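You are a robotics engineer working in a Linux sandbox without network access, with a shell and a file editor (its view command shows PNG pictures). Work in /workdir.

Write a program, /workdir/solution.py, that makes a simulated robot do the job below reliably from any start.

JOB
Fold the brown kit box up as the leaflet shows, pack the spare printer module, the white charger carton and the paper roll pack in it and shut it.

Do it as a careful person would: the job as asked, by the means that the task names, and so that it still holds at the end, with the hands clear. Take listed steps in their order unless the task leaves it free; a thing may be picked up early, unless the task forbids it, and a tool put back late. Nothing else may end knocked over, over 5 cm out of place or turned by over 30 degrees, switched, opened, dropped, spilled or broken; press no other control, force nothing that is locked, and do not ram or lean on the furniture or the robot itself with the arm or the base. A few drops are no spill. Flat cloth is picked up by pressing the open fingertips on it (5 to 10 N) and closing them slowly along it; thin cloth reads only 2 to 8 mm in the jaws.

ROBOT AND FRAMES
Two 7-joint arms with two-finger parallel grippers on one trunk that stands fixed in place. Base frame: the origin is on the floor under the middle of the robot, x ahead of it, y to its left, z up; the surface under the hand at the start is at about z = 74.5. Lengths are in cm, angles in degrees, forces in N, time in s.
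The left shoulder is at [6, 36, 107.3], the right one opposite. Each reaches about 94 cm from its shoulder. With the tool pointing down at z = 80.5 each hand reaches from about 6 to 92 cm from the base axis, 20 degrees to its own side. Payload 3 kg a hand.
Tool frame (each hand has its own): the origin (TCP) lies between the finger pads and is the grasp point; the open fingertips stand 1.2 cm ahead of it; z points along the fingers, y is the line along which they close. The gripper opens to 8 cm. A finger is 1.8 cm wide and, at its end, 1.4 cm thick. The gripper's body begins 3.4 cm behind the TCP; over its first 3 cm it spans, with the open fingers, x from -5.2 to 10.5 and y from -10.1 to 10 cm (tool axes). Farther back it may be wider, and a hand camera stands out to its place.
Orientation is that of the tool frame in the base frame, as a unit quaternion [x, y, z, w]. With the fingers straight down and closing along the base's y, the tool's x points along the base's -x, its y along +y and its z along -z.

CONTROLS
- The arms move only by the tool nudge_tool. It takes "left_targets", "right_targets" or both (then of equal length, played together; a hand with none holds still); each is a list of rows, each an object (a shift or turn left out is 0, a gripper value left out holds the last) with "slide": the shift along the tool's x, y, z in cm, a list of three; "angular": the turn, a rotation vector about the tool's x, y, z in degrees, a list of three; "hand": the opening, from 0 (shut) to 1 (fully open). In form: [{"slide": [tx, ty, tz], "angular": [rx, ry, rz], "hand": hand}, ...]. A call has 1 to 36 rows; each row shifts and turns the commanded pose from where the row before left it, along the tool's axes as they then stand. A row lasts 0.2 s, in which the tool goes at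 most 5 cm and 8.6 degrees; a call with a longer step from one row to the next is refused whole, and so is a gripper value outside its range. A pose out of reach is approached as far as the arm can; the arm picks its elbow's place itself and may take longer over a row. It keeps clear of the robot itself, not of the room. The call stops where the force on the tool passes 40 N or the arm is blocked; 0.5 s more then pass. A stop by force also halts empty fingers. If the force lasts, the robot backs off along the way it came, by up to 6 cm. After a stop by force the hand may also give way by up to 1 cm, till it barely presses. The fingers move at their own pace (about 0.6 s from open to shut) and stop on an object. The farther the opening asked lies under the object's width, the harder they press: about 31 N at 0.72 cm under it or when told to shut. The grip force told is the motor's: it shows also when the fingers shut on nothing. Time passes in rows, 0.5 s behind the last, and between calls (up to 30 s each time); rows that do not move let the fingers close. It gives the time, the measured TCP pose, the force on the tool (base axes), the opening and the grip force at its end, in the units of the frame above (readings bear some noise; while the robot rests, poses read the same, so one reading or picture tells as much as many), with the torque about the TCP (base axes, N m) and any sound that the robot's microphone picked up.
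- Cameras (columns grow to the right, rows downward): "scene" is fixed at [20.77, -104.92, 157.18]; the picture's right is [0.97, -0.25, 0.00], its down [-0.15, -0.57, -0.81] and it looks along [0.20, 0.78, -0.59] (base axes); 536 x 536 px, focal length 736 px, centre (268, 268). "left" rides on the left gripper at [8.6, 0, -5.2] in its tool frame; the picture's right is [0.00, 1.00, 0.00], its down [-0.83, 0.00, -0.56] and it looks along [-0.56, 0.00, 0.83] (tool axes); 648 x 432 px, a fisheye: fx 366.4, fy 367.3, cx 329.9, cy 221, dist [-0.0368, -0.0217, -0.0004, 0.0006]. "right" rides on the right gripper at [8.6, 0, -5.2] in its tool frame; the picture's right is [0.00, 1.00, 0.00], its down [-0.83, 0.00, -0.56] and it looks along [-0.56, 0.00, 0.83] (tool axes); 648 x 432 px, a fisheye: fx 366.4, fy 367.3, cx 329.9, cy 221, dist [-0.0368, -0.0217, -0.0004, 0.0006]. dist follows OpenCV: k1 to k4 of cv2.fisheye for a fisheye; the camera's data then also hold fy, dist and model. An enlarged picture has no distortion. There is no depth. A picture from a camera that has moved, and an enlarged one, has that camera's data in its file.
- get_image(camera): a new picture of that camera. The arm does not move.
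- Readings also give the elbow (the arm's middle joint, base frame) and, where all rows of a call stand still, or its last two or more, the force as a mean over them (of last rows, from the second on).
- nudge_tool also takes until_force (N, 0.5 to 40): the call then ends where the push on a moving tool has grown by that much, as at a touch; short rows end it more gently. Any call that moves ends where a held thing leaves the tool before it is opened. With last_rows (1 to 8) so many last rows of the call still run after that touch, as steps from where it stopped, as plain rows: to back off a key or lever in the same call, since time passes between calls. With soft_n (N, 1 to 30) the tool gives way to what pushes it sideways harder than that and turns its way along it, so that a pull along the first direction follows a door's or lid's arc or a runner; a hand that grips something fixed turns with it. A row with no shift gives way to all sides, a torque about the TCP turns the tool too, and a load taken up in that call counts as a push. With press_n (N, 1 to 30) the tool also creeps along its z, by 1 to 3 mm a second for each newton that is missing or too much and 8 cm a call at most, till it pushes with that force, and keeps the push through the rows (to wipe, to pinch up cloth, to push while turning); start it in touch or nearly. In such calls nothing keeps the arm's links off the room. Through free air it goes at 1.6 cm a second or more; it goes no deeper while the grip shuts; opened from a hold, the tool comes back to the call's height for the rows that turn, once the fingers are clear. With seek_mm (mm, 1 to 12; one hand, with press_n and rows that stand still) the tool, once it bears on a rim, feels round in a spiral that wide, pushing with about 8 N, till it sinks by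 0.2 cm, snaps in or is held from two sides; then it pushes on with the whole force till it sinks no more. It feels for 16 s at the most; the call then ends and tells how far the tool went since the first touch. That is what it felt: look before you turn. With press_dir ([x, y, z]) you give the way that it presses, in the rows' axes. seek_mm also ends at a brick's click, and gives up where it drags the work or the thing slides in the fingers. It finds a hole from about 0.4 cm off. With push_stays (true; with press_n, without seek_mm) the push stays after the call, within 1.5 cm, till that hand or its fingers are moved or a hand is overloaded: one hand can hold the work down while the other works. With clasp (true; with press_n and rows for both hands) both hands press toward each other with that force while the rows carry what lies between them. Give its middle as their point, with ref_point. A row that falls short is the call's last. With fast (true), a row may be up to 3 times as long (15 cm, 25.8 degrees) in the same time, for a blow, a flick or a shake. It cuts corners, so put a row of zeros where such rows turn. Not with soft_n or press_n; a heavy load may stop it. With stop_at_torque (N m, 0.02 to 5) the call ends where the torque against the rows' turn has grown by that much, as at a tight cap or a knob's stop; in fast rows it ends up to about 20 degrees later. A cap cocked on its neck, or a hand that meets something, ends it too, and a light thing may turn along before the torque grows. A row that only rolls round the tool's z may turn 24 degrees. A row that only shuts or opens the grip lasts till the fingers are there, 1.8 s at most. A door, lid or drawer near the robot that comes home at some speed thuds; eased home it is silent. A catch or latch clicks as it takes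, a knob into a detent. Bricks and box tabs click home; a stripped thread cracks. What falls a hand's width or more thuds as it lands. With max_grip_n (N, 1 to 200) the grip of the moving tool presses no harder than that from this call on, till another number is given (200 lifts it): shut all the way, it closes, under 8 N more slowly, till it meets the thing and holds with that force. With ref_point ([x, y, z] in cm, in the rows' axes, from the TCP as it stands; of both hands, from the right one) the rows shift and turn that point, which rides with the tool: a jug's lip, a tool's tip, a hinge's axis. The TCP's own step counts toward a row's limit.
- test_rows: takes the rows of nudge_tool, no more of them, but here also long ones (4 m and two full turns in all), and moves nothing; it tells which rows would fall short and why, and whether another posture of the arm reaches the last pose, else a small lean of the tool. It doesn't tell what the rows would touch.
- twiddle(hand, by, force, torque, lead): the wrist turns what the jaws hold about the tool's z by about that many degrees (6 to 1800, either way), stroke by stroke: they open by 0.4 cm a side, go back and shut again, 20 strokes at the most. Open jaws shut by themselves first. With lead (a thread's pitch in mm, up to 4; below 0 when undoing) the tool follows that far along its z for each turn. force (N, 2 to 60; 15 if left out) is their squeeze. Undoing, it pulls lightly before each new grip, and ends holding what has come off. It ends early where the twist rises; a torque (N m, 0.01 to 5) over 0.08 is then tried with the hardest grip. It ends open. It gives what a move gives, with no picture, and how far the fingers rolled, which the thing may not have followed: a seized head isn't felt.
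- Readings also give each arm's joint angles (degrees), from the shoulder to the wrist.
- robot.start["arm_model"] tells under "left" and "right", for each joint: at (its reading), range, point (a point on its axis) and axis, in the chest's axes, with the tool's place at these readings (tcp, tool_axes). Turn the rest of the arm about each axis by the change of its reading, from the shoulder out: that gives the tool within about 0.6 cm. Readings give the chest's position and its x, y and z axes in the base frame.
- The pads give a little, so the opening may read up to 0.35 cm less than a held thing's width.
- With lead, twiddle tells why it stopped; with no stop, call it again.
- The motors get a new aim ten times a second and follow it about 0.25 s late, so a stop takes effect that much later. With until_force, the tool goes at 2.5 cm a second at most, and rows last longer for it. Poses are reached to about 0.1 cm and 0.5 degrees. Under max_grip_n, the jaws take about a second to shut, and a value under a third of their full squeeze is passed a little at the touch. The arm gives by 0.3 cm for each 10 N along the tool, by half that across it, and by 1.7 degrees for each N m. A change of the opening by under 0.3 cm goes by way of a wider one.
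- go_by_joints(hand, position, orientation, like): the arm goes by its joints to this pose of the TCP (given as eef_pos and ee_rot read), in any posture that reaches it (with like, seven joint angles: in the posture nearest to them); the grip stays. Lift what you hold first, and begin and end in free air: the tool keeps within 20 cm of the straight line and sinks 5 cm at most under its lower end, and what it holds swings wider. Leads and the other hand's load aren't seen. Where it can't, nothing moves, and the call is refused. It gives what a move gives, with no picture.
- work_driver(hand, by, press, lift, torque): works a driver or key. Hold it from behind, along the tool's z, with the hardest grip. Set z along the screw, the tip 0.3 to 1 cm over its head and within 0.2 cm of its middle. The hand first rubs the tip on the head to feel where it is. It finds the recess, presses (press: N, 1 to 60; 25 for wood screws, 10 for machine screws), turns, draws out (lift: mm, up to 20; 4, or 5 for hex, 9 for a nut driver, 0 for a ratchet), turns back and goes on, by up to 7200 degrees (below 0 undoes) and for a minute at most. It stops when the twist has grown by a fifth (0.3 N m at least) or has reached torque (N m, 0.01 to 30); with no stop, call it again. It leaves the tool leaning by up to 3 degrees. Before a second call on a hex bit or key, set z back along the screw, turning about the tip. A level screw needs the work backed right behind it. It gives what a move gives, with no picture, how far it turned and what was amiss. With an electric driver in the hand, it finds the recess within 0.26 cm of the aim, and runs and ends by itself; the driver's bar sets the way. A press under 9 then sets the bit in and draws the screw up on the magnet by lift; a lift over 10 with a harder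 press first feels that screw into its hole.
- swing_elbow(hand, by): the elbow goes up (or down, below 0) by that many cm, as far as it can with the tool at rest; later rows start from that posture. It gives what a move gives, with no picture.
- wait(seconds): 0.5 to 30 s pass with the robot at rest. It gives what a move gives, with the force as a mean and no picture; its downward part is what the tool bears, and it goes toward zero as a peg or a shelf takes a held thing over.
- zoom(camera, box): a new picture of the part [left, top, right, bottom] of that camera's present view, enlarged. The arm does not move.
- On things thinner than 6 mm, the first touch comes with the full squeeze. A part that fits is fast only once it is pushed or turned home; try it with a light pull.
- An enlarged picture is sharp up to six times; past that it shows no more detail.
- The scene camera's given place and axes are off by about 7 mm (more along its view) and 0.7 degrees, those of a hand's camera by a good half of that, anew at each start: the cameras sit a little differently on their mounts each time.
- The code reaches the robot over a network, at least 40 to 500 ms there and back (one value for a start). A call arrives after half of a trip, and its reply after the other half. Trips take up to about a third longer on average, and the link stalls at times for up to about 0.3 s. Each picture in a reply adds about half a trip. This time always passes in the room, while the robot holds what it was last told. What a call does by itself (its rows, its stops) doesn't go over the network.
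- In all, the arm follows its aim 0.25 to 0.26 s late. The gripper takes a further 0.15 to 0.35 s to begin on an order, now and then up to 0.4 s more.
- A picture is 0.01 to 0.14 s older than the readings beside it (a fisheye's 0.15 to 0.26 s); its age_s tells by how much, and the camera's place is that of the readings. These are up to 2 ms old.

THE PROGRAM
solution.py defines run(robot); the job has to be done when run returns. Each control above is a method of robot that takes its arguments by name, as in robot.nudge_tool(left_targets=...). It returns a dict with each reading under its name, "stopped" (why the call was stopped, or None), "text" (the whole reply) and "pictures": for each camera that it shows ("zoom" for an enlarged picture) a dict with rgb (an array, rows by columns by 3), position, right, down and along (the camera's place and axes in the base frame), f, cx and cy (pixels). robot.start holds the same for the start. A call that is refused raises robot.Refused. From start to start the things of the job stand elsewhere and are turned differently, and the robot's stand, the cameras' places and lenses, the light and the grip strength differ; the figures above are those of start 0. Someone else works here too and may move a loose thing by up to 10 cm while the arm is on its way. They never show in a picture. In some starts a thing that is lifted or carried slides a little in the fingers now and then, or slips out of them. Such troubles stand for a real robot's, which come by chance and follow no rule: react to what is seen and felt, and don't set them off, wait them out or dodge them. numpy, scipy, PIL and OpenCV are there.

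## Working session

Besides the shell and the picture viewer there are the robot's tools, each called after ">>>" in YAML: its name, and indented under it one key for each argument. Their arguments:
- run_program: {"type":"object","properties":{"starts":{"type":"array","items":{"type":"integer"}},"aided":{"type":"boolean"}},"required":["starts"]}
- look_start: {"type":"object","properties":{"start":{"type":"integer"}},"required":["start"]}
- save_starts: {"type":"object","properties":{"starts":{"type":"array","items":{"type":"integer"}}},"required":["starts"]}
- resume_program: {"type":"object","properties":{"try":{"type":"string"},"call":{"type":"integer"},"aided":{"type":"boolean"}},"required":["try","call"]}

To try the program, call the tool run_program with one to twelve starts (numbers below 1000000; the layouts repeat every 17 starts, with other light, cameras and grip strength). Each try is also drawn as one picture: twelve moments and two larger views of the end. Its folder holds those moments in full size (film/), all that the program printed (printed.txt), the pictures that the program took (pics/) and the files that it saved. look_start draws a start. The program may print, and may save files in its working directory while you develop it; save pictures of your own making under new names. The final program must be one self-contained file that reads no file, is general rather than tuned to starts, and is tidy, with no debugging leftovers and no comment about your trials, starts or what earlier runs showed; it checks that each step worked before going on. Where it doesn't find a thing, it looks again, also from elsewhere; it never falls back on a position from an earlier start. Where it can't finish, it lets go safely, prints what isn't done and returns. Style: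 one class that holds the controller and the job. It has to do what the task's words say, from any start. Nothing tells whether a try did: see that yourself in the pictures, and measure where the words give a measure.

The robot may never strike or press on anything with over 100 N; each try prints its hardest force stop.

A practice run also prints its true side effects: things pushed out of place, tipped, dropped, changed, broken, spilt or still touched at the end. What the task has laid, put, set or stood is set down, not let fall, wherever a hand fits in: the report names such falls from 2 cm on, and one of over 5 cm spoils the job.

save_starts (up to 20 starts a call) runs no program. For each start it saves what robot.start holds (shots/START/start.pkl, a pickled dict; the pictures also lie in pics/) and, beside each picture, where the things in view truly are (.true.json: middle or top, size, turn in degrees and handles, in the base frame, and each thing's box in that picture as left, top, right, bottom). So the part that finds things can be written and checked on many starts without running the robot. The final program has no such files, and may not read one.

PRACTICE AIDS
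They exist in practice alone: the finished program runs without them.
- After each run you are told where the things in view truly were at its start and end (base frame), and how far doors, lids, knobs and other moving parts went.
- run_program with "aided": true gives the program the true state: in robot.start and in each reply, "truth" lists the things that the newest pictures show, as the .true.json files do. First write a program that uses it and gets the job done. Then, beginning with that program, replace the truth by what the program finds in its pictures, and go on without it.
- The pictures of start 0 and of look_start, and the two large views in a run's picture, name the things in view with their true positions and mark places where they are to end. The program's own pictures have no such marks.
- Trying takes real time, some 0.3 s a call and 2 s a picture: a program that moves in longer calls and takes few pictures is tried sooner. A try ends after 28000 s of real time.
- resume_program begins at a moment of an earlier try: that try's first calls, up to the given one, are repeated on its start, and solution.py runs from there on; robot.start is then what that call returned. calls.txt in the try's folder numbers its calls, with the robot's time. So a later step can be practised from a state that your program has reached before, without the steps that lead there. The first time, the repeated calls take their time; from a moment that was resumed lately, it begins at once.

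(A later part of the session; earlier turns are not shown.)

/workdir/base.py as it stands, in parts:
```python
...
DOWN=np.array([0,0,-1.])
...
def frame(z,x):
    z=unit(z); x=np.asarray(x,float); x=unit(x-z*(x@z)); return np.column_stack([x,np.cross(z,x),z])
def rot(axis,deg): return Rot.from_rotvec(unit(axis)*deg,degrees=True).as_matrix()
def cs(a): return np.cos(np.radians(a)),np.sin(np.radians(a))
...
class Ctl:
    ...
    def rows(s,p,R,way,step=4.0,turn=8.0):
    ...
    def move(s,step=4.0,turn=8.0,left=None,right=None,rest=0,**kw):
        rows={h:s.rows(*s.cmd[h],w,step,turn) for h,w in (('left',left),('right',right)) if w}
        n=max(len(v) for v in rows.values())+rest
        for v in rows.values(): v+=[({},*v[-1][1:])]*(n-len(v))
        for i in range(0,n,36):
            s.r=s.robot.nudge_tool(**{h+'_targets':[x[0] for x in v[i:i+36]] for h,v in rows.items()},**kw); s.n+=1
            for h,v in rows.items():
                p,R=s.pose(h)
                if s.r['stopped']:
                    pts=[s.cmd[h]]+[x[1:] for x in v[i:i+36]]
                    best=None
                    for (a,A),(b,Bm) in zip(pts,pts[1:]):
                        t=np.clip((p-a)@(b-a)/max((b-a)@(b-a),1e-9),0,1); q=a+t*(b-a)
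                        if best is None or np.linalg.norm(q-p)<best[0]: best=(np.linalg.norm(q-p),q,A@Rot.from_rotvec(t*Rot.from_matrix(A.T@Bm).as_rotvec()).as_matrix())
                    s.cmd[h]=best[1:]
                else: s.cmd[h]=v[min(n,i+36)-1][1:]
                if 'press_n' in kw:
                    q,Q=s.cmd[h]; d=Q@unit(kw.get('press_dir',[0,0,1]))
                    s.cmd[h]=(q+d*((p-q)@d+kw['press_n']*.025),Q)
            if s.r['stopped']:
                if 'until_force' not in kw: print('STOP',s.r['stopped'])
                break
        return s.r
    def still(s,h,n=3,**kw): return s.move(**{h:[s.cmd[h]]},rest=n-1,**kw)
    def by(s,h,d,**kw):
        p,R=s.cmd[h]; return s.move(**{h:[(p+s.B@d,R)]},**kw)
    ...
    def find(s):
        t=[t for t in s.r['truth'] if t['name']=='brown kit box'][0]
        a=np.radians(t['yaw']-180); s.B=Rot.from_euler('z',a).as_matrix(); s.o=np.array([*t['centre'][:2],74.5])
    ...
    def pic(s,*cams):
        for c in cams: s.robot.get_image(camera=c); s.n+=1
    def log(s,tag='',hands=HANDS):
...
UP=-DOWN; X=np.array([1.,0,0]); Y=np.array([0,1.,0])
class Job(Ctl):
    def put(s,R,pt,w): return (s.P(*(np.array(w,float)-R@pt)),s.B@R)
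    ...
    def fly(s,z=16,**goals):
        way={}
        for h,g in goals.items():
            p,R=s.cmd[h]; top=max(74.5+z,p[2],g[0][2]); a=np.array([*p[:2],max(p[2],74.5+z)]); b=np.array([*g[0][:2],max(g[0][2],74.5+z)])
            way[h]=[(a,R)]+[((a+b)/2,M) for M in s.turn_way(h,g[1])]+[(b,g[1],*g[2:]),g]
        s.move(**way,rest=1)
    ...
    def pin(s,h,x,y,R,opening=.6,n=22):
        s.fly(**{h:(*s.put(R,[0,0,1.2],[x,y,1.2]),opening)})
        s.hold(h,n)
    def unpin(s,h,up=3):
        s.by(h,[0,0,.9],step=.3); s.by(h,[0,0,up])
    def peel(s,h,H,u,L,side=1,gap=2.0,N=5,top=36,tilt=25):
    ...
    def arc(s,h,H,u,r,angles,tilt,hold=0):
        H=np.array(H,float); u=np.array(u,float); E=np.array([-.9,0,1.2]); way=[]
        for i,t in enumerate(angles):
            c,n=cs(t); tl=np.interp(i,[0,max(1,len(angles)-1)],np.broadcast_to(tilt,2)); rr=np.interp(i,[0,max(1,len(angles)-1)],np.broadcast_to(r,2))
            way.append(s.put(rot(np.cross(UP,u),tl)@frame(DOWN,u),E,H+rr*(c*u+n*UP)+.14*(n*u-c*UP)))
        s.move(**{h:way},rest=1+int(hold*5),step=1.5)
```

View /workdir/pics/leaf.png

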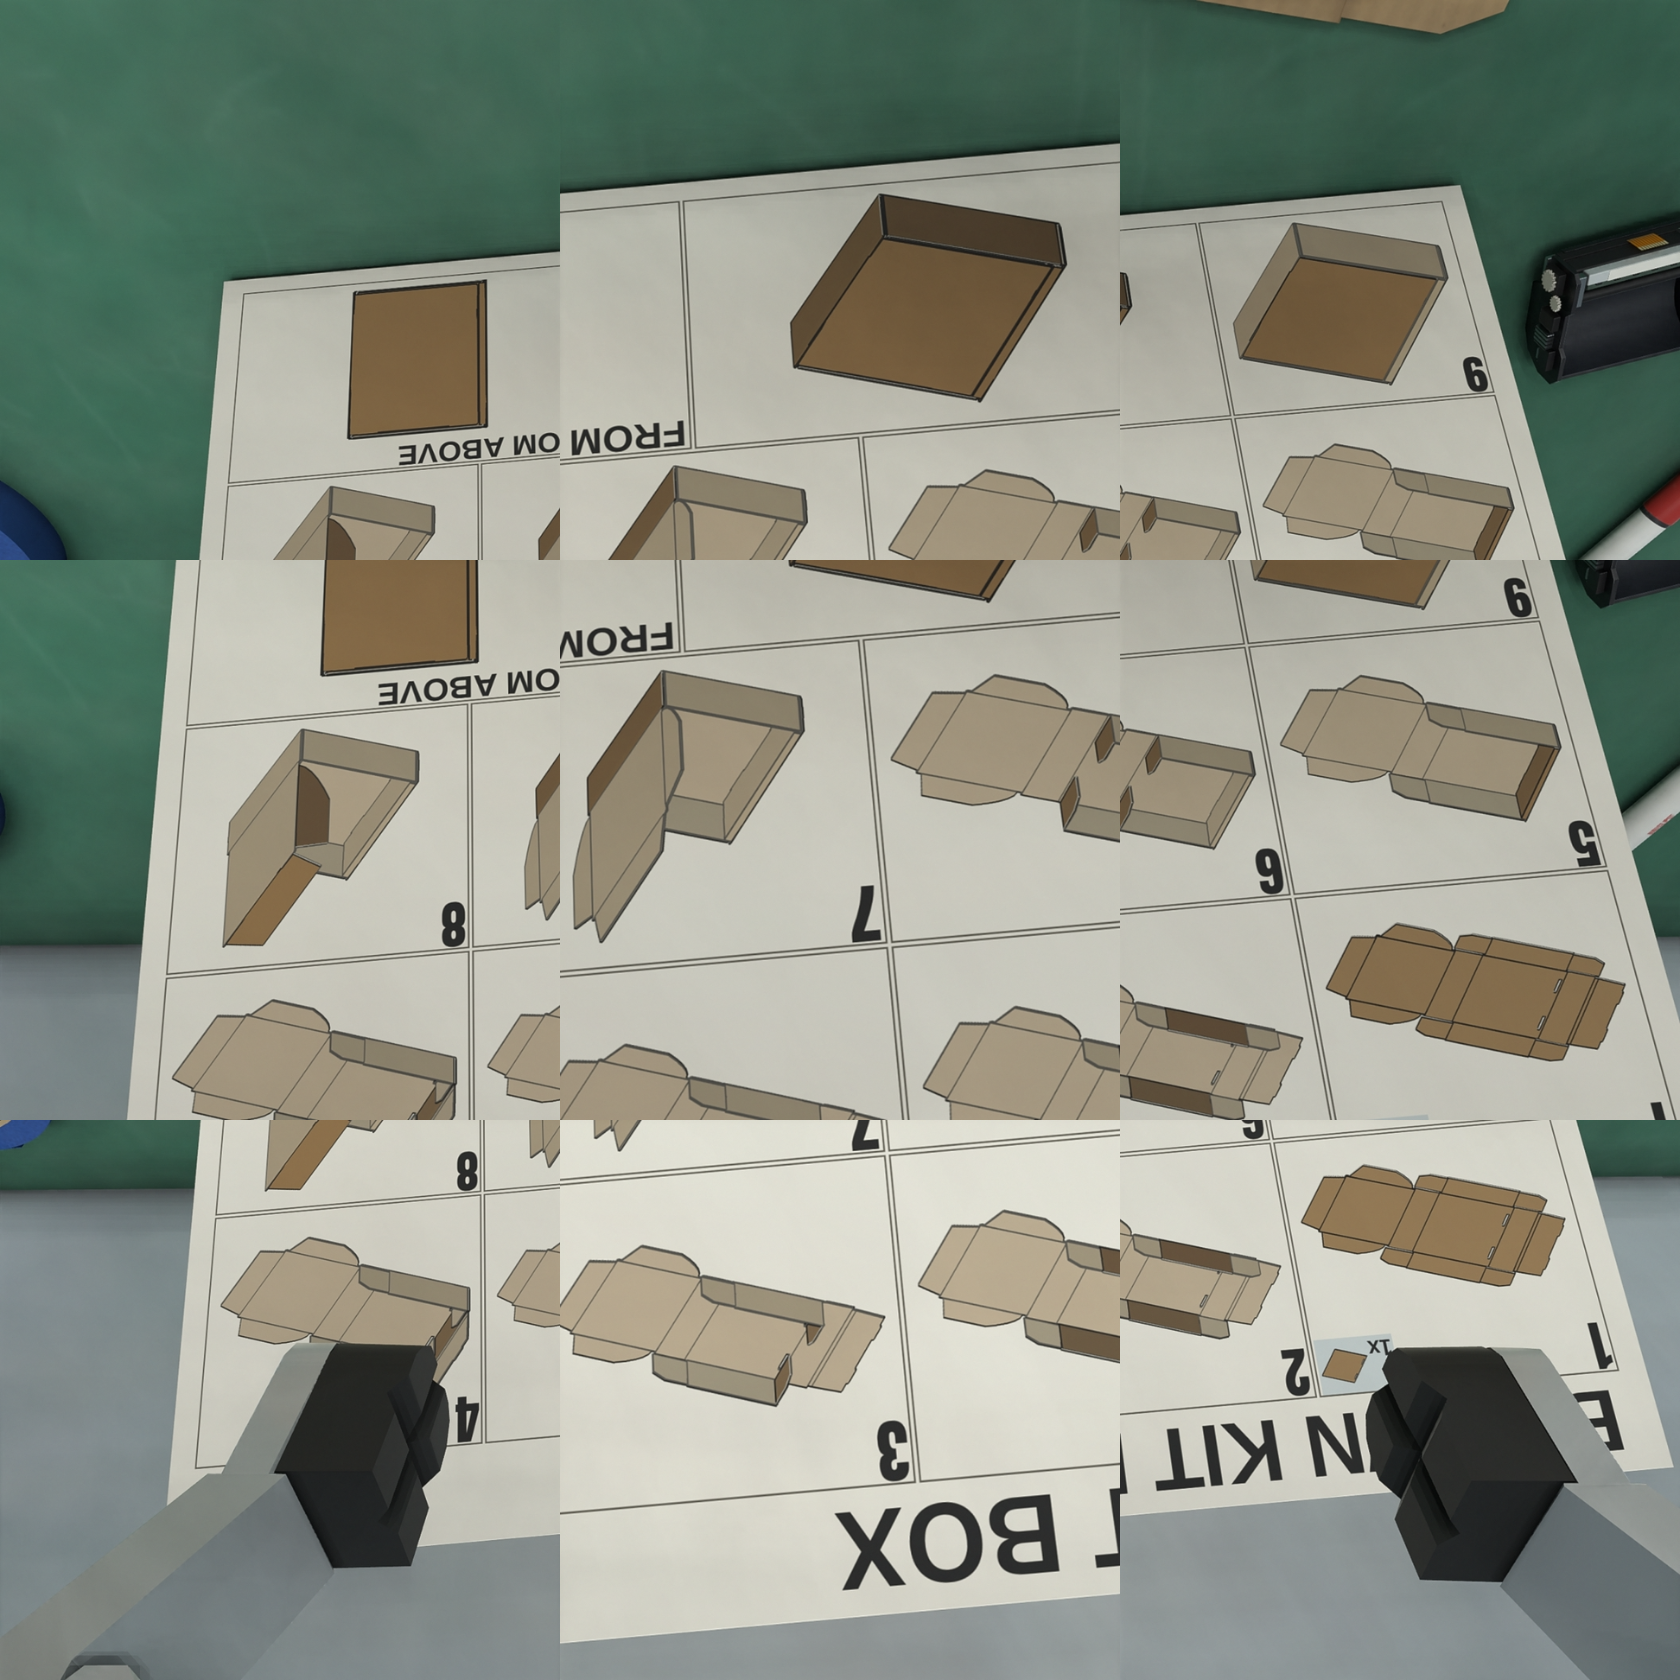

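View /workdir/pics/scenes0.png

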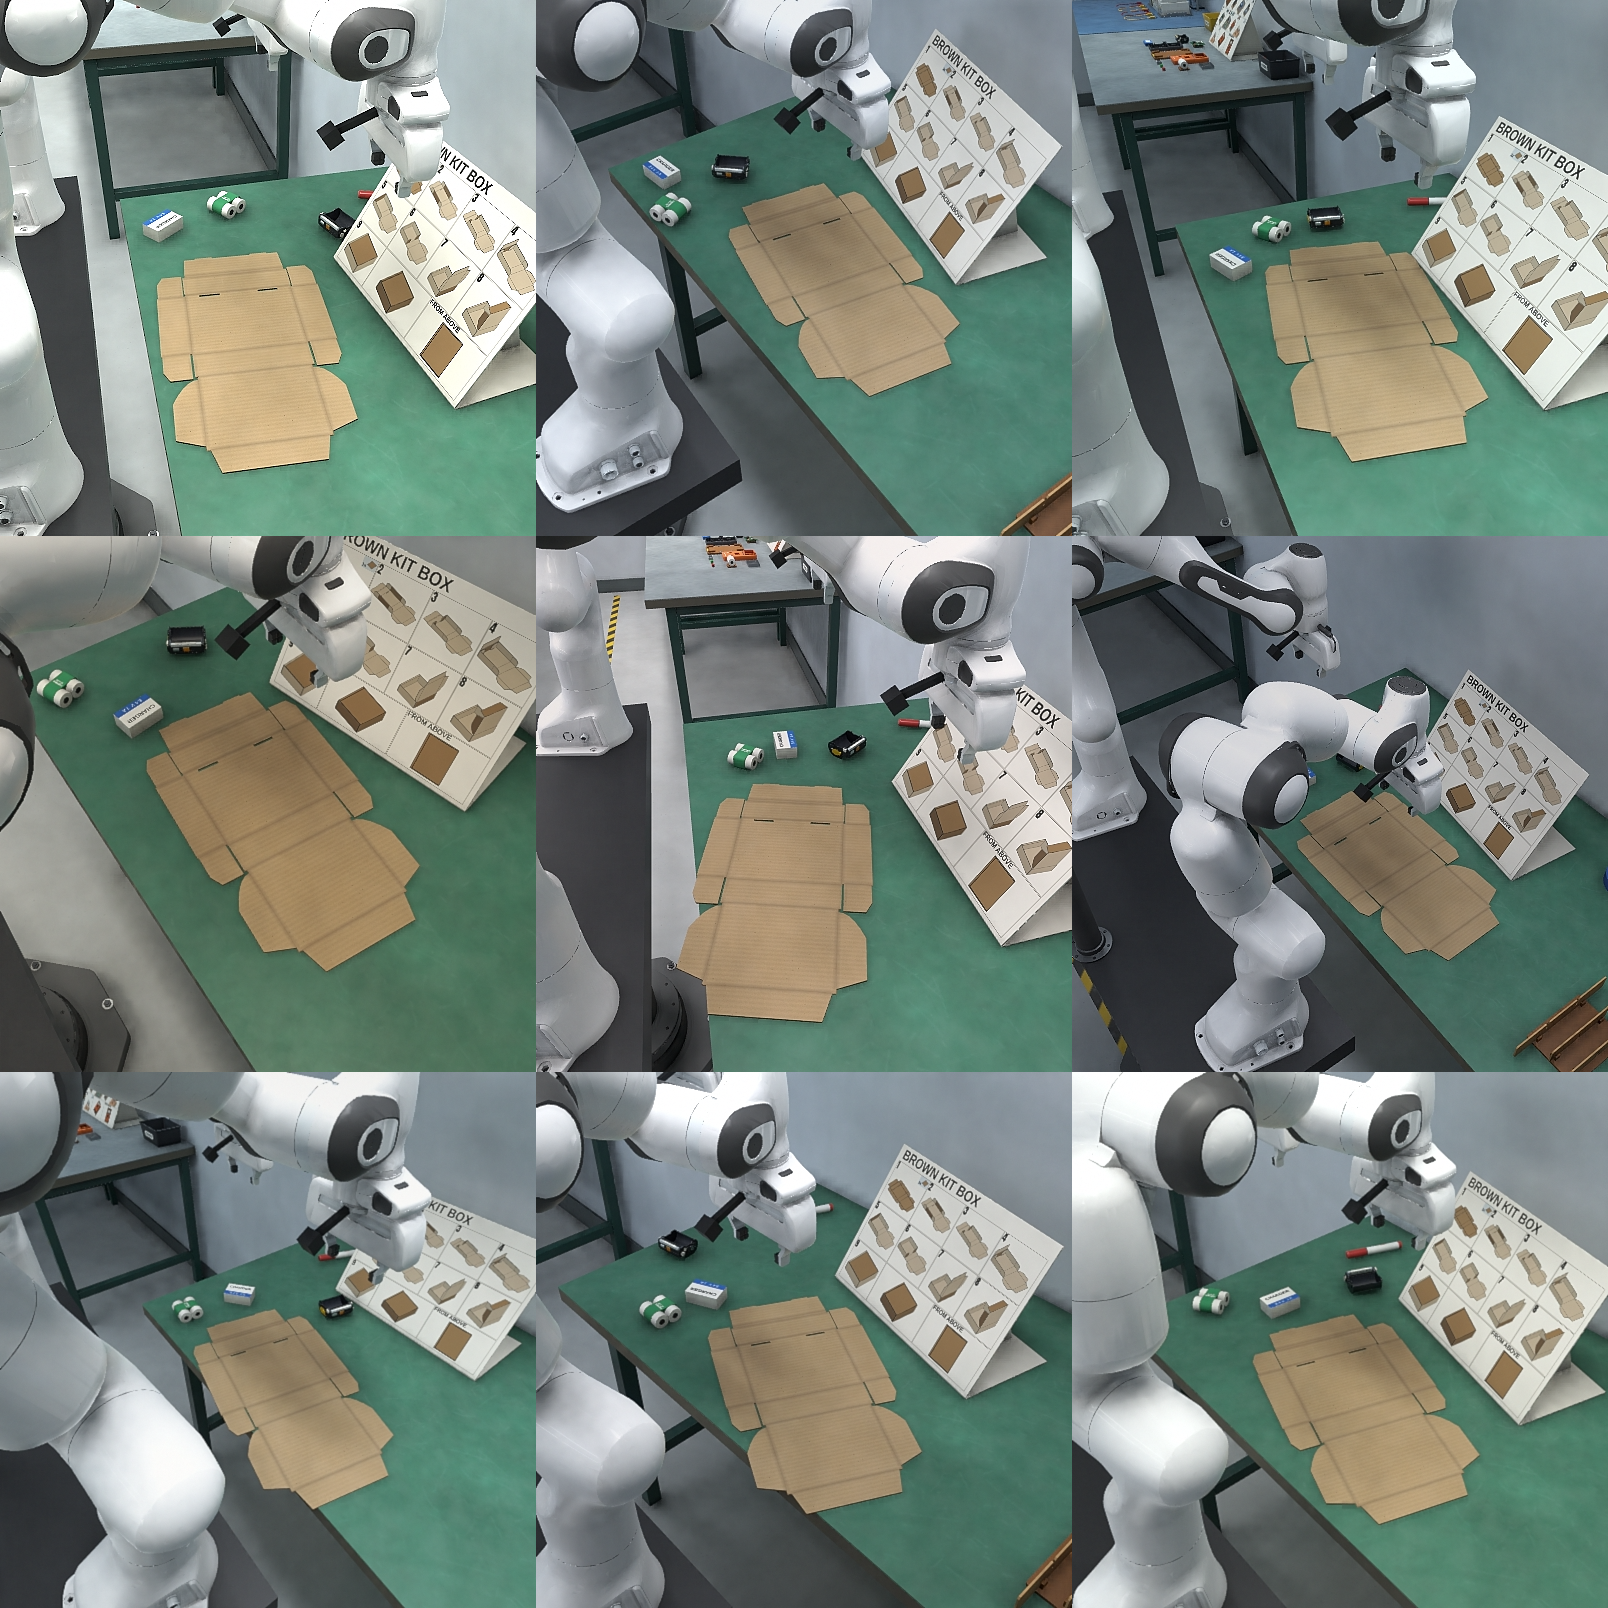

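View /workdir/pics/scenes1.png

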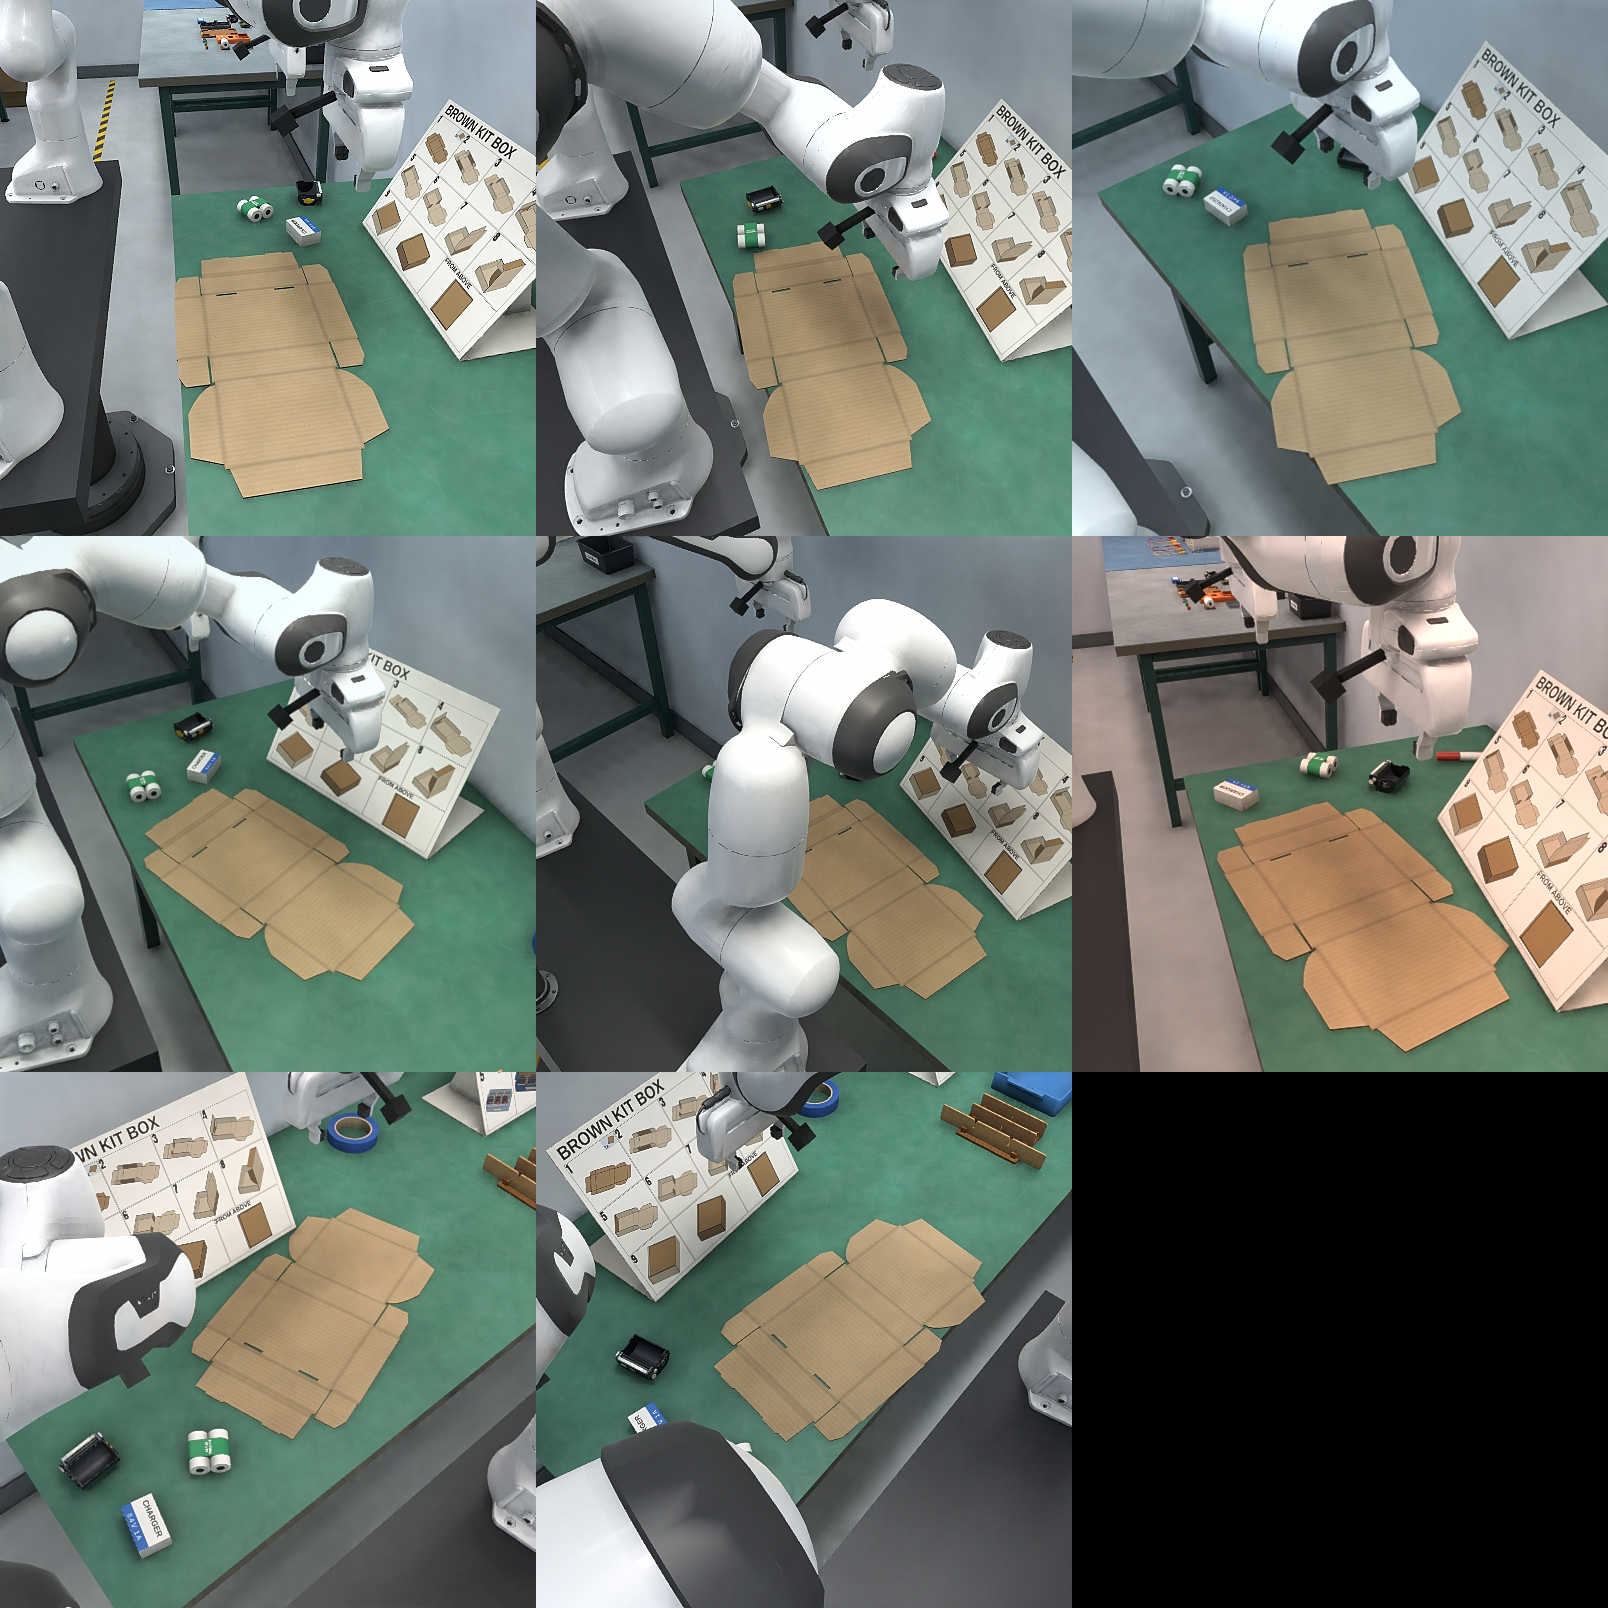

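```bash
cd /workdir && python3 -c "
import pickle,json,numpy as np
for i in range(17):
    T={}
    for c in ('scene','left','right'):
        for t in json.load(open(f'shots/{i}/pics/000_{c}.true.json')) if isinstance(json.load(open(f'shots/{i}/pics/000_{c}.true.json')),list) else json.load(open(f'shots/{i}/pics/000_{c}.true.json'))['things']:
            T[t['name']]=t
    b=T['brown kit box']; a=np.radians(b['yaw']-180); R=np.array([[np.cos(a),np.sin(a)],[-np.sin(a),np.cos(a)]])
    s=f\"{i:2d} box {np.round(b['centre'][:2])} yaw {(b['yaw'])%360-180:5.0f} \"
    for n,t in T.items():
        if not n.startswith('brown kit box') :
            s+=f\" {n.split()[-1][:6]} {np.round(t.get('centre',t.get('top'))[:2]).astype(int)}\"
    print(s)
d=pickle.load(open('shots/0/start.pkl','rb'))
print(d['arm_model'])
"

```

```text
 0 box [ 42. -10.] yaw    -5  module [67 13] carton [32 21] pack [46 26] leafle [ 75 -16] pen [82 22]
 1 box [ 52. -22.] yaw   -10  module [50  9] carton [38 16] pack [34  5]
 2 box [ 49. -14.] yaw   -13  module [54 13] carton [32  4] pack [43 14] leafle [ 73 -27]
 3 box [ 60. -10.] yaw    -5  module [68 25] carton [51 13] pack [43 27] leafle [ 89 -11]
 4 box [ 41. -12.] yaw   -17  module [60 16] carton [47 20] pack [38 16] leafle [ 76 -18] pen [82 22]
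 5 box [ 48. -16.] yaw     1  module [61 12] carton [48 15] pack [50 27]
 6 box [ 43. -13.] yaw   -12  module [68 -6] carton [52 13] pack [37 15] pen [87 12]
 7 box [ 55. -20.] yaw   -27  module [61 25] carton [55  6] pack [45  8]
 8 box [ 52. -18.] yaw   -19  module [75  3] carton [57  8] pack [46 18] leafle [ 82 -29]
 9 box [ 44. -21.] yaw     0  module [62 19] carton [57  3] pack [48 14] leafle [ 81 -15]
10 box [ 39. -19.] yaw   -10  module [41 14] carton [68 13] pack [34  4]
11 box [ 55. -18.] yaw   -28  module [80  6] carton [52 10] pack [49 22]
12 box [ 44. -20.] yaw    21  module [50 21] carton [47  7] pack [33  6] leafle [ 76 -12]
13 box [ 44. -19.] yaw    -9  module [66 -1] carton [47  7] pack [42 20] leafle [ 72 -34] pen [82 12]
14 box [48.  1.] yaw     9  module [67 23] carton [38 28] pack [56 33] leafle [ 76 -13]
15 box [ 49. -28.] yaw    19  module [49 13] carton [36 12] pack [40 -2]
16 box [ 39. -16.] yaw    -6  module [60  9] carton [49 16] pack [35 12] leafle [ 78 -21] pen [82 17]
{'left': {'at': [-1.64, -2.1, -0.12, 127.19, -0.01, 54.91, -1.75], 'range': [[-164.0, 164.0], [-99.0, 99.0], [-164.0, 164.0], [6.0, 174.0], [-164.0, 164.0], [-33.0, 179.0], [-209.0, 119.0]], 'point': [[6.0, 36.0, 0.0], [6.0, 36.0, 0.0], [4.85, 35.97, 31.58], [13.09, 36.22, 31.88], [49.23, 37.32, 16.55], [49.23, 37.32, 16.55], [58.03, 37.59, 5.85]], 'axis': [[0.0, 0.0, -1.0], [-0.0285, 0.9996, 0.0], [0.0365, 0.001, -0.9993], [-0.0306, 0.9995, -0.0001], [-0.8178, -0.025, 0.575], [-0.0305, 0.9995, 0.0], [0.0001, 0.0, 1.0]], 'slides': [False, False, False, False, False, False, False], 'tcp': [58.02, 37.59, -4.15], 'tool_axes': [[-1.0, 0.0, 0.0001], [0.0, 1.0, 0.0], [-0.0001, 0.0, -1.0]]}, 'right': {'at': [10.43, 3.87, 5.16, 113.51, -0.39, 62.64, 15.75], 'range': [[-164.0, 164.0], [-99.0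, 99.0], [-164.0, 164.0], [6.0, 174.0], [-164.0, 164.0], [-33.0, 179.0], [-209.0, 119.0]], 'point': [[6.0, -36.0, 0.0], [6.0, -36.0, 0.0], [8.1, -35.61, 31.53], [16.02, -33.4, 30.97], [52.51, -23.16, 20.65], [52.51, -23.16, 20.65], [60.98, -20.77, 9.95]], 'axis': [[0.0, 0.0, 1.0], [-0.1811, 0.9835, 0.0], [0.0663, 0.0122, 0.9977], [-0.2686, 0.9632, 0.0061], [0.8548, 0.2412, -0.4596], [-0.2716, 0.9624, 0.0], [0.0, 0.0, -1.0]], 'slides': [False, False, False, False, False, False, False], 'tcp': [60.98, -20.77, -0.05], 'tool_axes': [[-1.0, -0.0001, 0.0], [-0.0001, 1.0, 0.0], [0.0, 0.0, -1.0]]}}
```

```bash
cd /workdir
cat > main.py <<'E'
def side(c,w,h,sx):
    u=X*sx; H=[9.66*sx,0,.14]
    c.fly(**{w:c.put(frame(DOWN,u),[0,0,0],[19*sx,0,16])})
    c.pin(h,-5.3*sx,0,frame(DOWN,-u)); c.log('pin')
    c.peel(w,H,u,5.05,tilt=0,N=6)
    c.arc(w,H,u,(4.6,4.2),np.linspace(42,142,15),(0,25),hold=4); c.log('arc')
    c.arc(w,H,u,(4.2,4.6),np.linspace(135,70,5),(25,10)); c.log('back')
    c.by(w,[0,0,8]); c.unpin(h,10); c.log('free')
def run(robot):
    c=Job(robot)
    side(c,'right','left',-1)
    c.find()
    c.move(left=[(np.array([45,25,100.]),c.cmd['left'][1])])
    R=frame(DOWN,-Y)
    c.fly(right=(*c.put(R,[0,0,0],[-9.8,0,3.5]),.4))
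    c.move(right=[(*c.cmd['right'],0)],rest=3); c.log('pinch')
    p,R=c.cmd['right']
    c.move(right=[(p+[0,-6,0],rot(UP,5)@R)],step=1.5,turn=3,rest=1); c.log('moved')
    c.move(right=[(*c.cmd['right'],.4)],rest=3); c.by('right',[0,0,10]); c.find(); c.log('free')
    c.pic('scene')
E
cat base.py main.py > solution.py
```

```text
(no output)
```

>>> run_program:
  starts: [0]
  aided: true

```text
start 0: the program ran to its end; ended at 47 s after 24 calls; force stops 1, the hardest at 40 N; side effects: none; picture: runs/016_start0/film.png
truly, at the start (base frame, cm): brown kit box middle [42.0, -9.6, 74.6], turned 175.0 degrees; spare printer module middle [67.0, 12.7, 76.1], turned 109.0 degrees; brown kit box inside top [42.0, -9.8, 74.8], turned 175.0 degrees; white charger carton middle [32.3, 21.2, 75.9], turned -143.0 degrees; paper roll pack middle [46.4, 25.8, 76.0], turned 125.0 degrees; leaflet middle [75.0, -16.0, 87.8], turned -83.0 degrees; brown kit box left back ear middle [53.3, -21.1, 74.6], turned to 0.0 degrees (shut 90.0, open 0.0); brown kit box left side middle [54.2, -10.7, 74.6], turned to 0.0 degrees (shut 90.0, open 0.0); brown kit box left lid wing middle [51.4, -31.3, 74.6], turned to 0.0 degrees (shut 90.0, open 0.0); brown kit box back wall middle [41.1, -20.1, 74.6], turned to -0.0 degrees (shut 90.0, open 0.0); brown kit box left front ear middle [55.1, -0.2, 74.6], turned to -0.0 degrees (shut 90.0, open 0.0); marker pen middle [81.8, 22.0, 75.4], turned 160.0 degrees; brown kit box lid middle [40.3, -30.0, 74.6], turned to 0.0 degrees (shut 90.0, open 0.0); brown kit box front wall middle [43.0, 0.8, 74.6], turned to -0.0 degrees (shut 90.0, open 0.0); brown kit box lid flap middle [39.4, -39.4, 74.6], turned to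 0.0 degrees (shut 90.0, open 0.0); brown kit box wall top middle [43.2, 3.7, 74.6], turned to -0.0 degrees (shut 90.0, open 0.0)
truly, at the end (base frame, cm): brown kit box middle [43.3, -10.3, 74.6], turned 177.0 degrees; spare printer module middle [67.0, 12.7, 76.1], turned 109.0 degrees; brown kit box inside top [43.3, -10.4, 74.8], turned 177.0 degrees; white charger carton middle [32.3, 21.2, 75.9], turned -143.0 degrees; paper roll pack middle [46.4, 25.8, 76.0], turned 125.0 degrees; brown kit box right side middle [31.1, -9.7, 75.0], turned to 7.5 degrees (shut 90.0, open 0.0); brown kit box right back ear middle [30.6, -20.1, 75.0], turned to 0.0 degrees (shut 90.0, open 0.0); brown kit box back wall middle [42.8, -20.7, 74.7], turned to 0.0 degrees (shut 90.0, open 0.0); brown kit box right front ear middle [31.7, 0.8, 75.0], turned to -0.0 degrees (shut 90.0, open 0.0); brown kit box right lid wing middle [31.1, -30.4, 74.7], turned to 0.6 degrees (shut 90.0, open 0.0); brown kit box lid middle [42.3, -30.7, 74.7], turned to -0.0 degrees (shut 90.0, open 0.0); brown kit box front wall middle [43.8, 0.2, 74.7], turned to 0.0 degrees (shut 90.0, open 0.0); brown kit box wall top middle [44.0, 3.1, 74.7], turned to 0.0 degrees (shut 90.0, open 0.0); brown kit box inner wall middle [44.1, 5.9, 74.7], turned to 0.0 degrees (shut 90.0, open 0.0); brown kit box left side middle [55.5, -10.9, 74.7], turned to 0.0 degrees (shut 90.0, open 0.0); brown kit box left back ear middle [55.0, -21.3, 74.7], turned to 0.1 degrees (shut 90.0, open 0.0)
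truly, parts that move: brown kit box left back ear turns from 90 (shut) to 0 (open) degrees: 0 at the start, 0 to 0.1 on the way, 0.1 at the end; brown kit box left side turns from 90 (shut) to 0 (open) degrees: 0 at the start, 0 to 0.1 on the way, 0 at the end; brown kit box left lid wing turns from 90 (shut) to 0 (open) degrees: 0 at the start, 0 to 0 on the way, 0 at the end; brown kit box back wall turns from 90 (shut) to 0 (open) degrees: -0 at the start, -0 to 0.1 on the way, 0 at the end; brown kit box left front ear turns from 90 (shut) to 0 (open) degrees: -0 at the start, -0 to -0 on the way, 0 at the end; brown kit box lid turns from 90 (shut) to 0 (open) degrees: 0 at the start, -0.1 to 0 on the way, -0 at the end; brown kit box front wall turns from 90 (shut) to 0 (open) degrees: -0 at the start, -0 to -0 on the way, 0 at the end; brown kit box lid flap turns from 90 (shut) to 0 (open) degrees: 0 at the start, 0 to 0 on the way, 0 at the end
#4 13 pin l[ 5.44 -0.03  1.5 ] F[-6.5  6.4 19.4] r[-18.91  -0.05  16.04] F[-0.1 -0.1  0. ] box[0.  0.  0.1] 175 t0 
#9 22 edge r[-15.69   0.02   1.42] F[-0.2 -0.1 -0.7] box[ 0.1 -0.1  0.1] 175 t0 stop
#10 23 press r[-15.6    0.04   1.39] F[-5.1 -0.5  0.8] box[ 0.1 -0.1  0.1] 175 t0 
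#11 25 walk r[-15.55  -0.27   1.59] F[-4.1  0.3 -2.7] box[ 0.1 -0.1  0.1] 175 t0 rs=5 
   B [-14.53  -2.45   0.11]
#12 28 lift r[-14.92  -0.18   3.56] F[-7.  -1.7 -0.1] box[ 0.2 -0.2  0.1] 175 t0 rs=27 
#13 29 arc l[ 5.59 -0.11  1.51] F[-3.4  5.4 22.3] ERR0.6,0 r[-14.92  -0.18   3.56] F[-6.9  0.3 -1.7] ERR7.2,25 box[ 0.2 -0.2  0.1] 175 t0 rs=27 
#14 30 back l[ 5.59 -0.11  1.51] F[-1.3  5.7 22.2] ERR0.6,0 r[-14.93  -0.04   4.43] F[0.5 0.3 0. ] ERR2.7,11 box[ 0.2 -0.2  0.1] 175 t0 rs=8 
#17 34 free l[ 5.45 -0.18 11.5 ] F[ 0.2 -0.6 -0.5] r[-14.89  -0.08   4.69] F[ 0.3  0.4 -0.6] ERR9.1,11 box[ 0.2 -0.2  0.1] 175 t0 rs=8 
STOP stopped in row 16 (right hand): the force on the tool passed its limit at 40 N (the readings are from after the stop); the commanded pose is now the measured one
#20 42 pinch l[-0.1  34.57 24.94] F[ 0. -0. -0.] ERR0.7,0 r[-12.6    0.02   1.96] F[-0.1 -0.3  1.7] ERR3.2,11 box[-0.4  0.1  0.1] 175 t0 rlw=1 rs=7 
#21 44 moved l[-0.1  34.57 24.95] F[-0.1  0.4  0.4] ERR0.7,0 r[-12.06  -5.96   1.91] F[-0.8 -0.9  0.5] ERR3.2,11 box[-0.4 -0.5  0.2] 177 t0 rlw=1 rs=7 
#23 47 free l[-0.01 34.99 24.93] F[-0.3 -0.2 -0.1] ERR0.7,0 r[-11.34  -5.02  11.73] F[ 0.1 -0.3  0.2] ERR1.9,11 box[0.  0.  0.1] 177 t0 rlw=1 rs=8
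```

View /workdir/runs/016_start0/film.png

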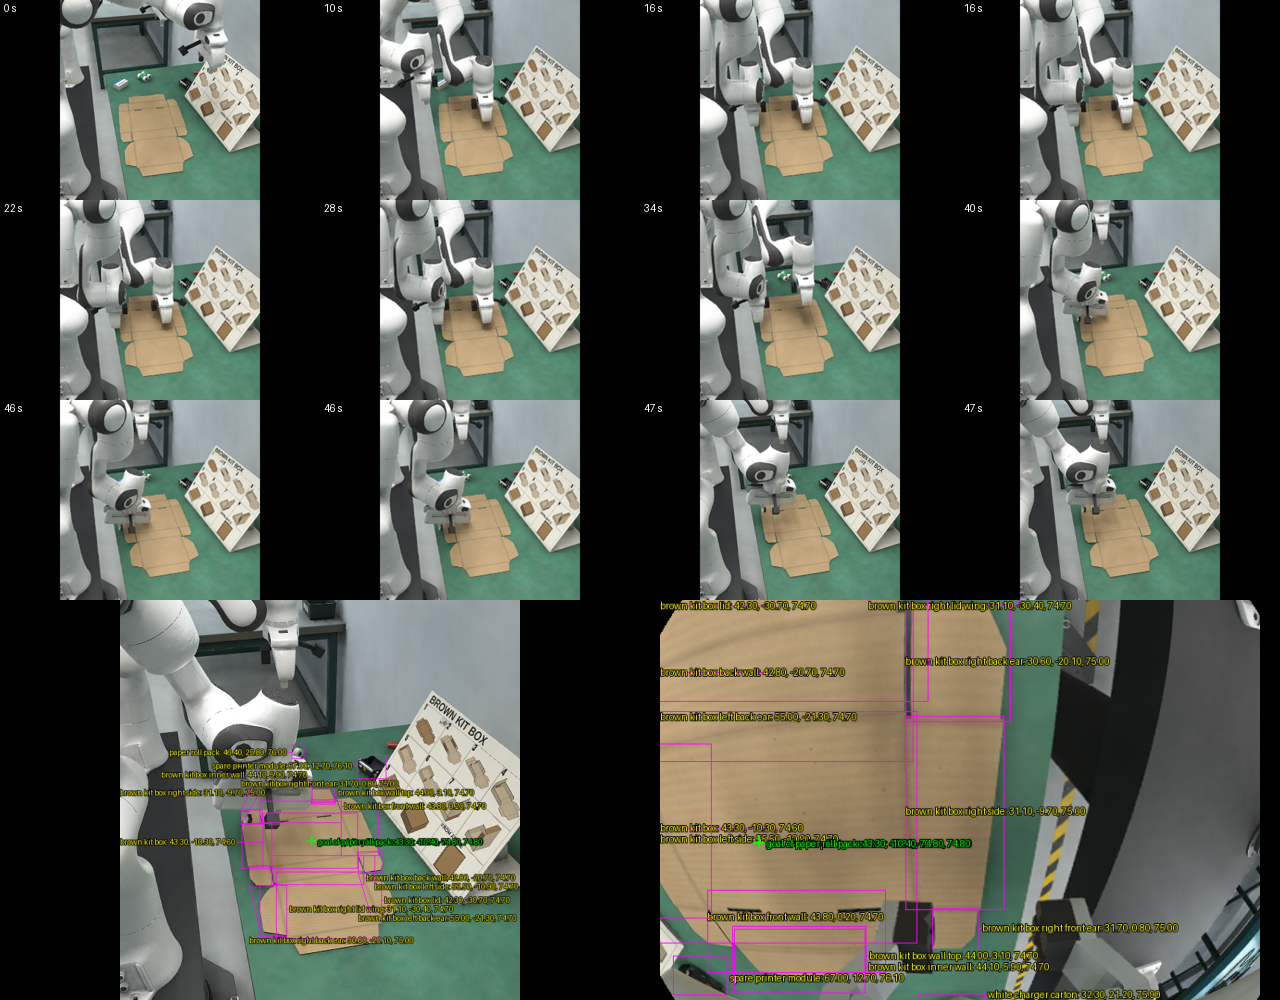

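```bash
cd /workdir && ls runs/016_start0 && cat runs/016_start0/calls.txt | sed -n 10,16p
python3 - <<'E'
import re
s=open('base.py').read()
s=s.replace("""**kw); s.n+=1
            for h,v in rows.items():""","""**kw); s.n+=1
            s.note()
            for h,v in rows.items():""")
s=s.replace("    def still(s,h","""    def note(s):
        t=s.r['text']; open('texts.txt','a').write(f'--- {s.n}\\n{t}\\n')
    def still(s,h""")
open('base.py','w').write(s)
E
cat > main.py <<'E'
def run(robot):
    c=Job(robot)
    c.arc('right',[-9.66,0,.14],-X,(4.6,4.2),np.linspace(42,142,15),(0,25),hold=4); c.log('arc')
    print(c.r['text'][:1500])
E
cat base.py main.py > solution.py
```

```text
calls.txt
film
film.png
pics
printed.txt
solution.py
10 23.0 s nudge_tool
11 25.1 s nudge_tool
12 28.1 s nudge_tool
13 29.0 s nudge_tool
14 30.1 s nudge_tool
15 30.9 s nudge_tool
16 32.4 s nudge_tool
```

>>> resume_program:
  try: "016_start0"
  call: 12
  aided: true

```text
start 0: the program ran to its end; ended at 29 s after 1 calls; force stops 0; side effects: kit box is still touched; kit box right side is still touched; picture: runs/017_start0/film.png
truly, at the start (base frame, cm): brown kit box middle [42.0, -9.6, 74.6], turned 175.0 degrees; spare printer module middle [67.0, 12.7, 76.1], turned 109.0 degrees; brown kit box inside top [42.0, -9.8, 74.8], turned 175.0 degrees; white charger carton middle [32.3, 21.2, 75.9], turned -143.0 degrees; paper roll pack middle [46.4, 25.8, 76.0], turned 125.0 degrees; leaflet middle [75.0, -16.0, 87.8], turned -83.0 degrees; brown kit box left back ear middle [53.3, -21.1, 74.6], turned to 0.0 degrees (shut 90.0, open 0.0); brown kit box left side middle [54.2, -10.7, 74.6], turned to 0.0 degrees (shut 90.0, open 0.0); brown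 kit box left lid wing middle [51.4, -31.3, 74.6], turned to 0.0 degrees (shut 90.0, open 0.0); brown kit box back wall middle [41.1, -20.1, 74.6], turned to -0.0 degrees (shut 90.0, open 0.0); brown kit box left front ear middle [55.1, -0.2, 74.6], turned to -0.0 degrees (shut 90.0, open 0.0); marker pen middle [81.8, 22.0, 75.4], turned 160.0 degrees; brown kit box lid middle [40.3, -30.0, 74.6], turned to 0.0 degrees (shut 90.0, open 0.0); brown kit box front wall middle [43.0, 0.8, 74.6], turned to -0.0 degrees (shut 90.0, open 0.0); brown kit box lid flap middle [39.4, -39.4, 74.6], turned to 0.0 degrees (shut 90.0, open 0.0); brown kit box wall top middle [43.2, 3.7, 74.6], turned to -0.0 degrees (shut 90.0, open 0.0)
truly, at the end (base frame, cm): brown kit box middle [42.2, -9.8, 74.6], turned 175.0 degrees; spare printer module middle [67.0, 12.7, 76.1], turned 109.0 degrees; brown kit box inside top [42.2, -9.9, 74.8], turned 175.0 degrees; white charger carton middle [32.3, 21.2, 75.9], turned -143.0 degrees; paper roll pack middle [46.4, 25.8, 76.0], turned 125.0 degrees; brown kit box right side middle [30.3, -8.8, 75.8], turned to 27.2 degrees (shut 90.0, open 0.0); brown kit box left side middle [54.3, -10.8, 74.6], turned to 0.1 degrees (shut 90.0, open 0.0); brown kit box right front ear middle [31.2, 1.7, 75.8], turned to 0.0 degrees (shut 90.0, open 0.0); brown kit box right back ear middle [29.4, -19.2, 75.8], turned to 0.0 degrees (shut 90.0, open 0.0); brown kit box front wall middle [43.0, 0.7, 74.7], turned to 0.0 degrees (shut 90.0, open 0.0); brown kit box back wall middle [41.3, -20.2, 74.6], turned to 0.1 degrees (shut 90.0, open 0.0); brown kit box left back ear middle [53.5, -21.2, 74.7], turned to 0.1 degrees (shut 90.0, open 0.0); brown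 kit box left front ear middle [55.2, -0.3, 74.7], turned to 0.0 degrees (shut 90.0, open 0.0); brown kit box wall top middle [43.3, 3.6, 74.7], turned to -0.0 degrees (shut 90.0, open 0.0); brown kit box inner wall middle [43.5, 6.4, 74.7], turned to -0.0 degrees (shut 90.0, open 0.0); brown kit box lid middle [40.5, -30.1, 74.7], turned to -0.0 degrees (shut 90.0, open 0.0)
truly, parts that move: brown kit box left back ear turns from 90 (shut) to 0 (open) degrees: 0 at the start, 0 to 0.1 on the way, 0.1 at the end; brown kit box left side turns from 90 (shut) to 0 (open) degrees: 0 at the start, 0 to 0.1 on the way, 0.1 at the end; brown kit box left lid wing turns from 90 (shut) to 0 (open) degrees: 0 at the start, 0 to 0 on the way, 0 at the end; brown kit box back wall turns from 90 (shut) to 0 (open) degrees: -0 at the start, -0 to 0.1 on the way, 0.1 at the end; brown kit box left front ear turns from 90 (shut) to 0 (open) degrees: -0 at the start, -0 to -0 on the way, 0 at the end; brown kit box lid turns from 90 (shut) to 0 (open) degrees: 0 at the start, 0 to 0 on the way, -0 at the end; brown kit box front wall turns from 90 (shut) to 0 (open) degrees: -0 at the start, -0 to -0 on the way, 0 at the end; brown kit box lid flap turns from 90 (shut) to 0 (open) degrees: 0 at the start, 0 to 0 on the way, 0 at the end
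#1 29 arc l[5.36 0.08 1.5 ] F[-2.8  5.3 23. ] r[-15.14   0.     3.54] F[-7.1  0.1 -1. ] ERR7.4,25 box[0.  0.  0.1] 175 t0 rs=27 
time: 29.0
left_eef_pos: [47.55, -10.19, 76.0]
left_ee_rot: [0.999, -0.041, 0.002, 0.001]
left_force: [-2.3, 5.5, 23.0]
left_still pressing with: 22
left_moment: [0.18, 0.07, 0.13]
left_opening: 4.79
left_gripper_force: 0.7
left_joint angles: [27.4, 43.7, 20.4, 107.9, -26.5, 32.9, -119.5]
left_elbow: [29.14, 20.96, 125.04]
right_eef_pos: [27.12, -8.48, 78.04]
right_ee_rot: [0.038, 0.999, -0.001, -0.004]
right_force: [-7.1, 0.7, -1.0]
right_moment: [0.05, 0.08, -0.07]
right_opening: 2.04
right_gripper_force: 0.2
right_joint angles: [37.7, 12.8, 9.4, 162.6, -19.5, 5.4, 70.8]
right_elbow: [16.98, -25.71, 136.44]
right hand out of reach, approached as far as the arm can: row 1 (row 1: the arm would meet the other arm; short by 1.4 cm and 1.0 degrees)
right joints allow a turn about the tool's z of: [20.0, 0.0]
chest position: [-0.04, -0.01, 107.31]
chest axes: [[1.0, 0.0, 0.0005], [0.0, 1.0, -0.0002], [-0.0005, 0.0002, 1.0]]
```

```bash
cd /workdir && cat > main.py <<'E'
import re
def probe(c,ways):
    rows={}
    for h,w in ways.items():
        p,R=c.cmd[h]; out=[]
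        for q,Q in w:
            out.append({'slide':list(R.T@(q-p)),'angular':list(Rot.from_matrix(R.T@Q).as_rotvec(degrees=True))}); p,R=q,Q
        rows[h+'_targets']=out
    return c.robot.test_rows(**rows)
def run(robot):
    c=Job(robot); first=True
    O=np.array([48,-12,82.])
    for name,d in (('r at -y',-Y),('r far',X),('r near',-X)):
        print(name)
        for al in (0,45,90,135,180,225,270):
            line=[]
            for ar in (90,135,180,225,270,315,360):
                RL=frame(DOWN,[*cs(al),0]); RR=frame(DOWN,[*cs(ar),0])
                ML=frame(DOWN,[*cs((al+180)/2),0]); MR=frame(DOWN,[*cs((ar+180)/2),0])
                ds=np.arange(32,5,-1.)
                L=[(np.array([50,15,90.]),ML),(np.array([50,15,90.]),RL)]+[(O-d*k/2,RL) for k in ds]
                Rr=[(np.array([50,-32,90.]),MR),(np.array([50,-32,90.]),RR)]+[(O+d*k/2,RR) for k in ds]
                r=probe(c,dict(left=L,right=Rr))
                open('probe.txt','a').write(f'{name} {al} {ar}\n'+r['text']+'\n')
                m=[int(k) for k in re.findall(r'row (\d+)',r['text'])]
                line.append(f'{ds[min(m)-3]+1:3.0f}' if m and min(m)>2 else '  ?')
            print(f'{al:3d}',*line)
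E
cat base.py main.py > solution.py
```

```text
(no output)
```

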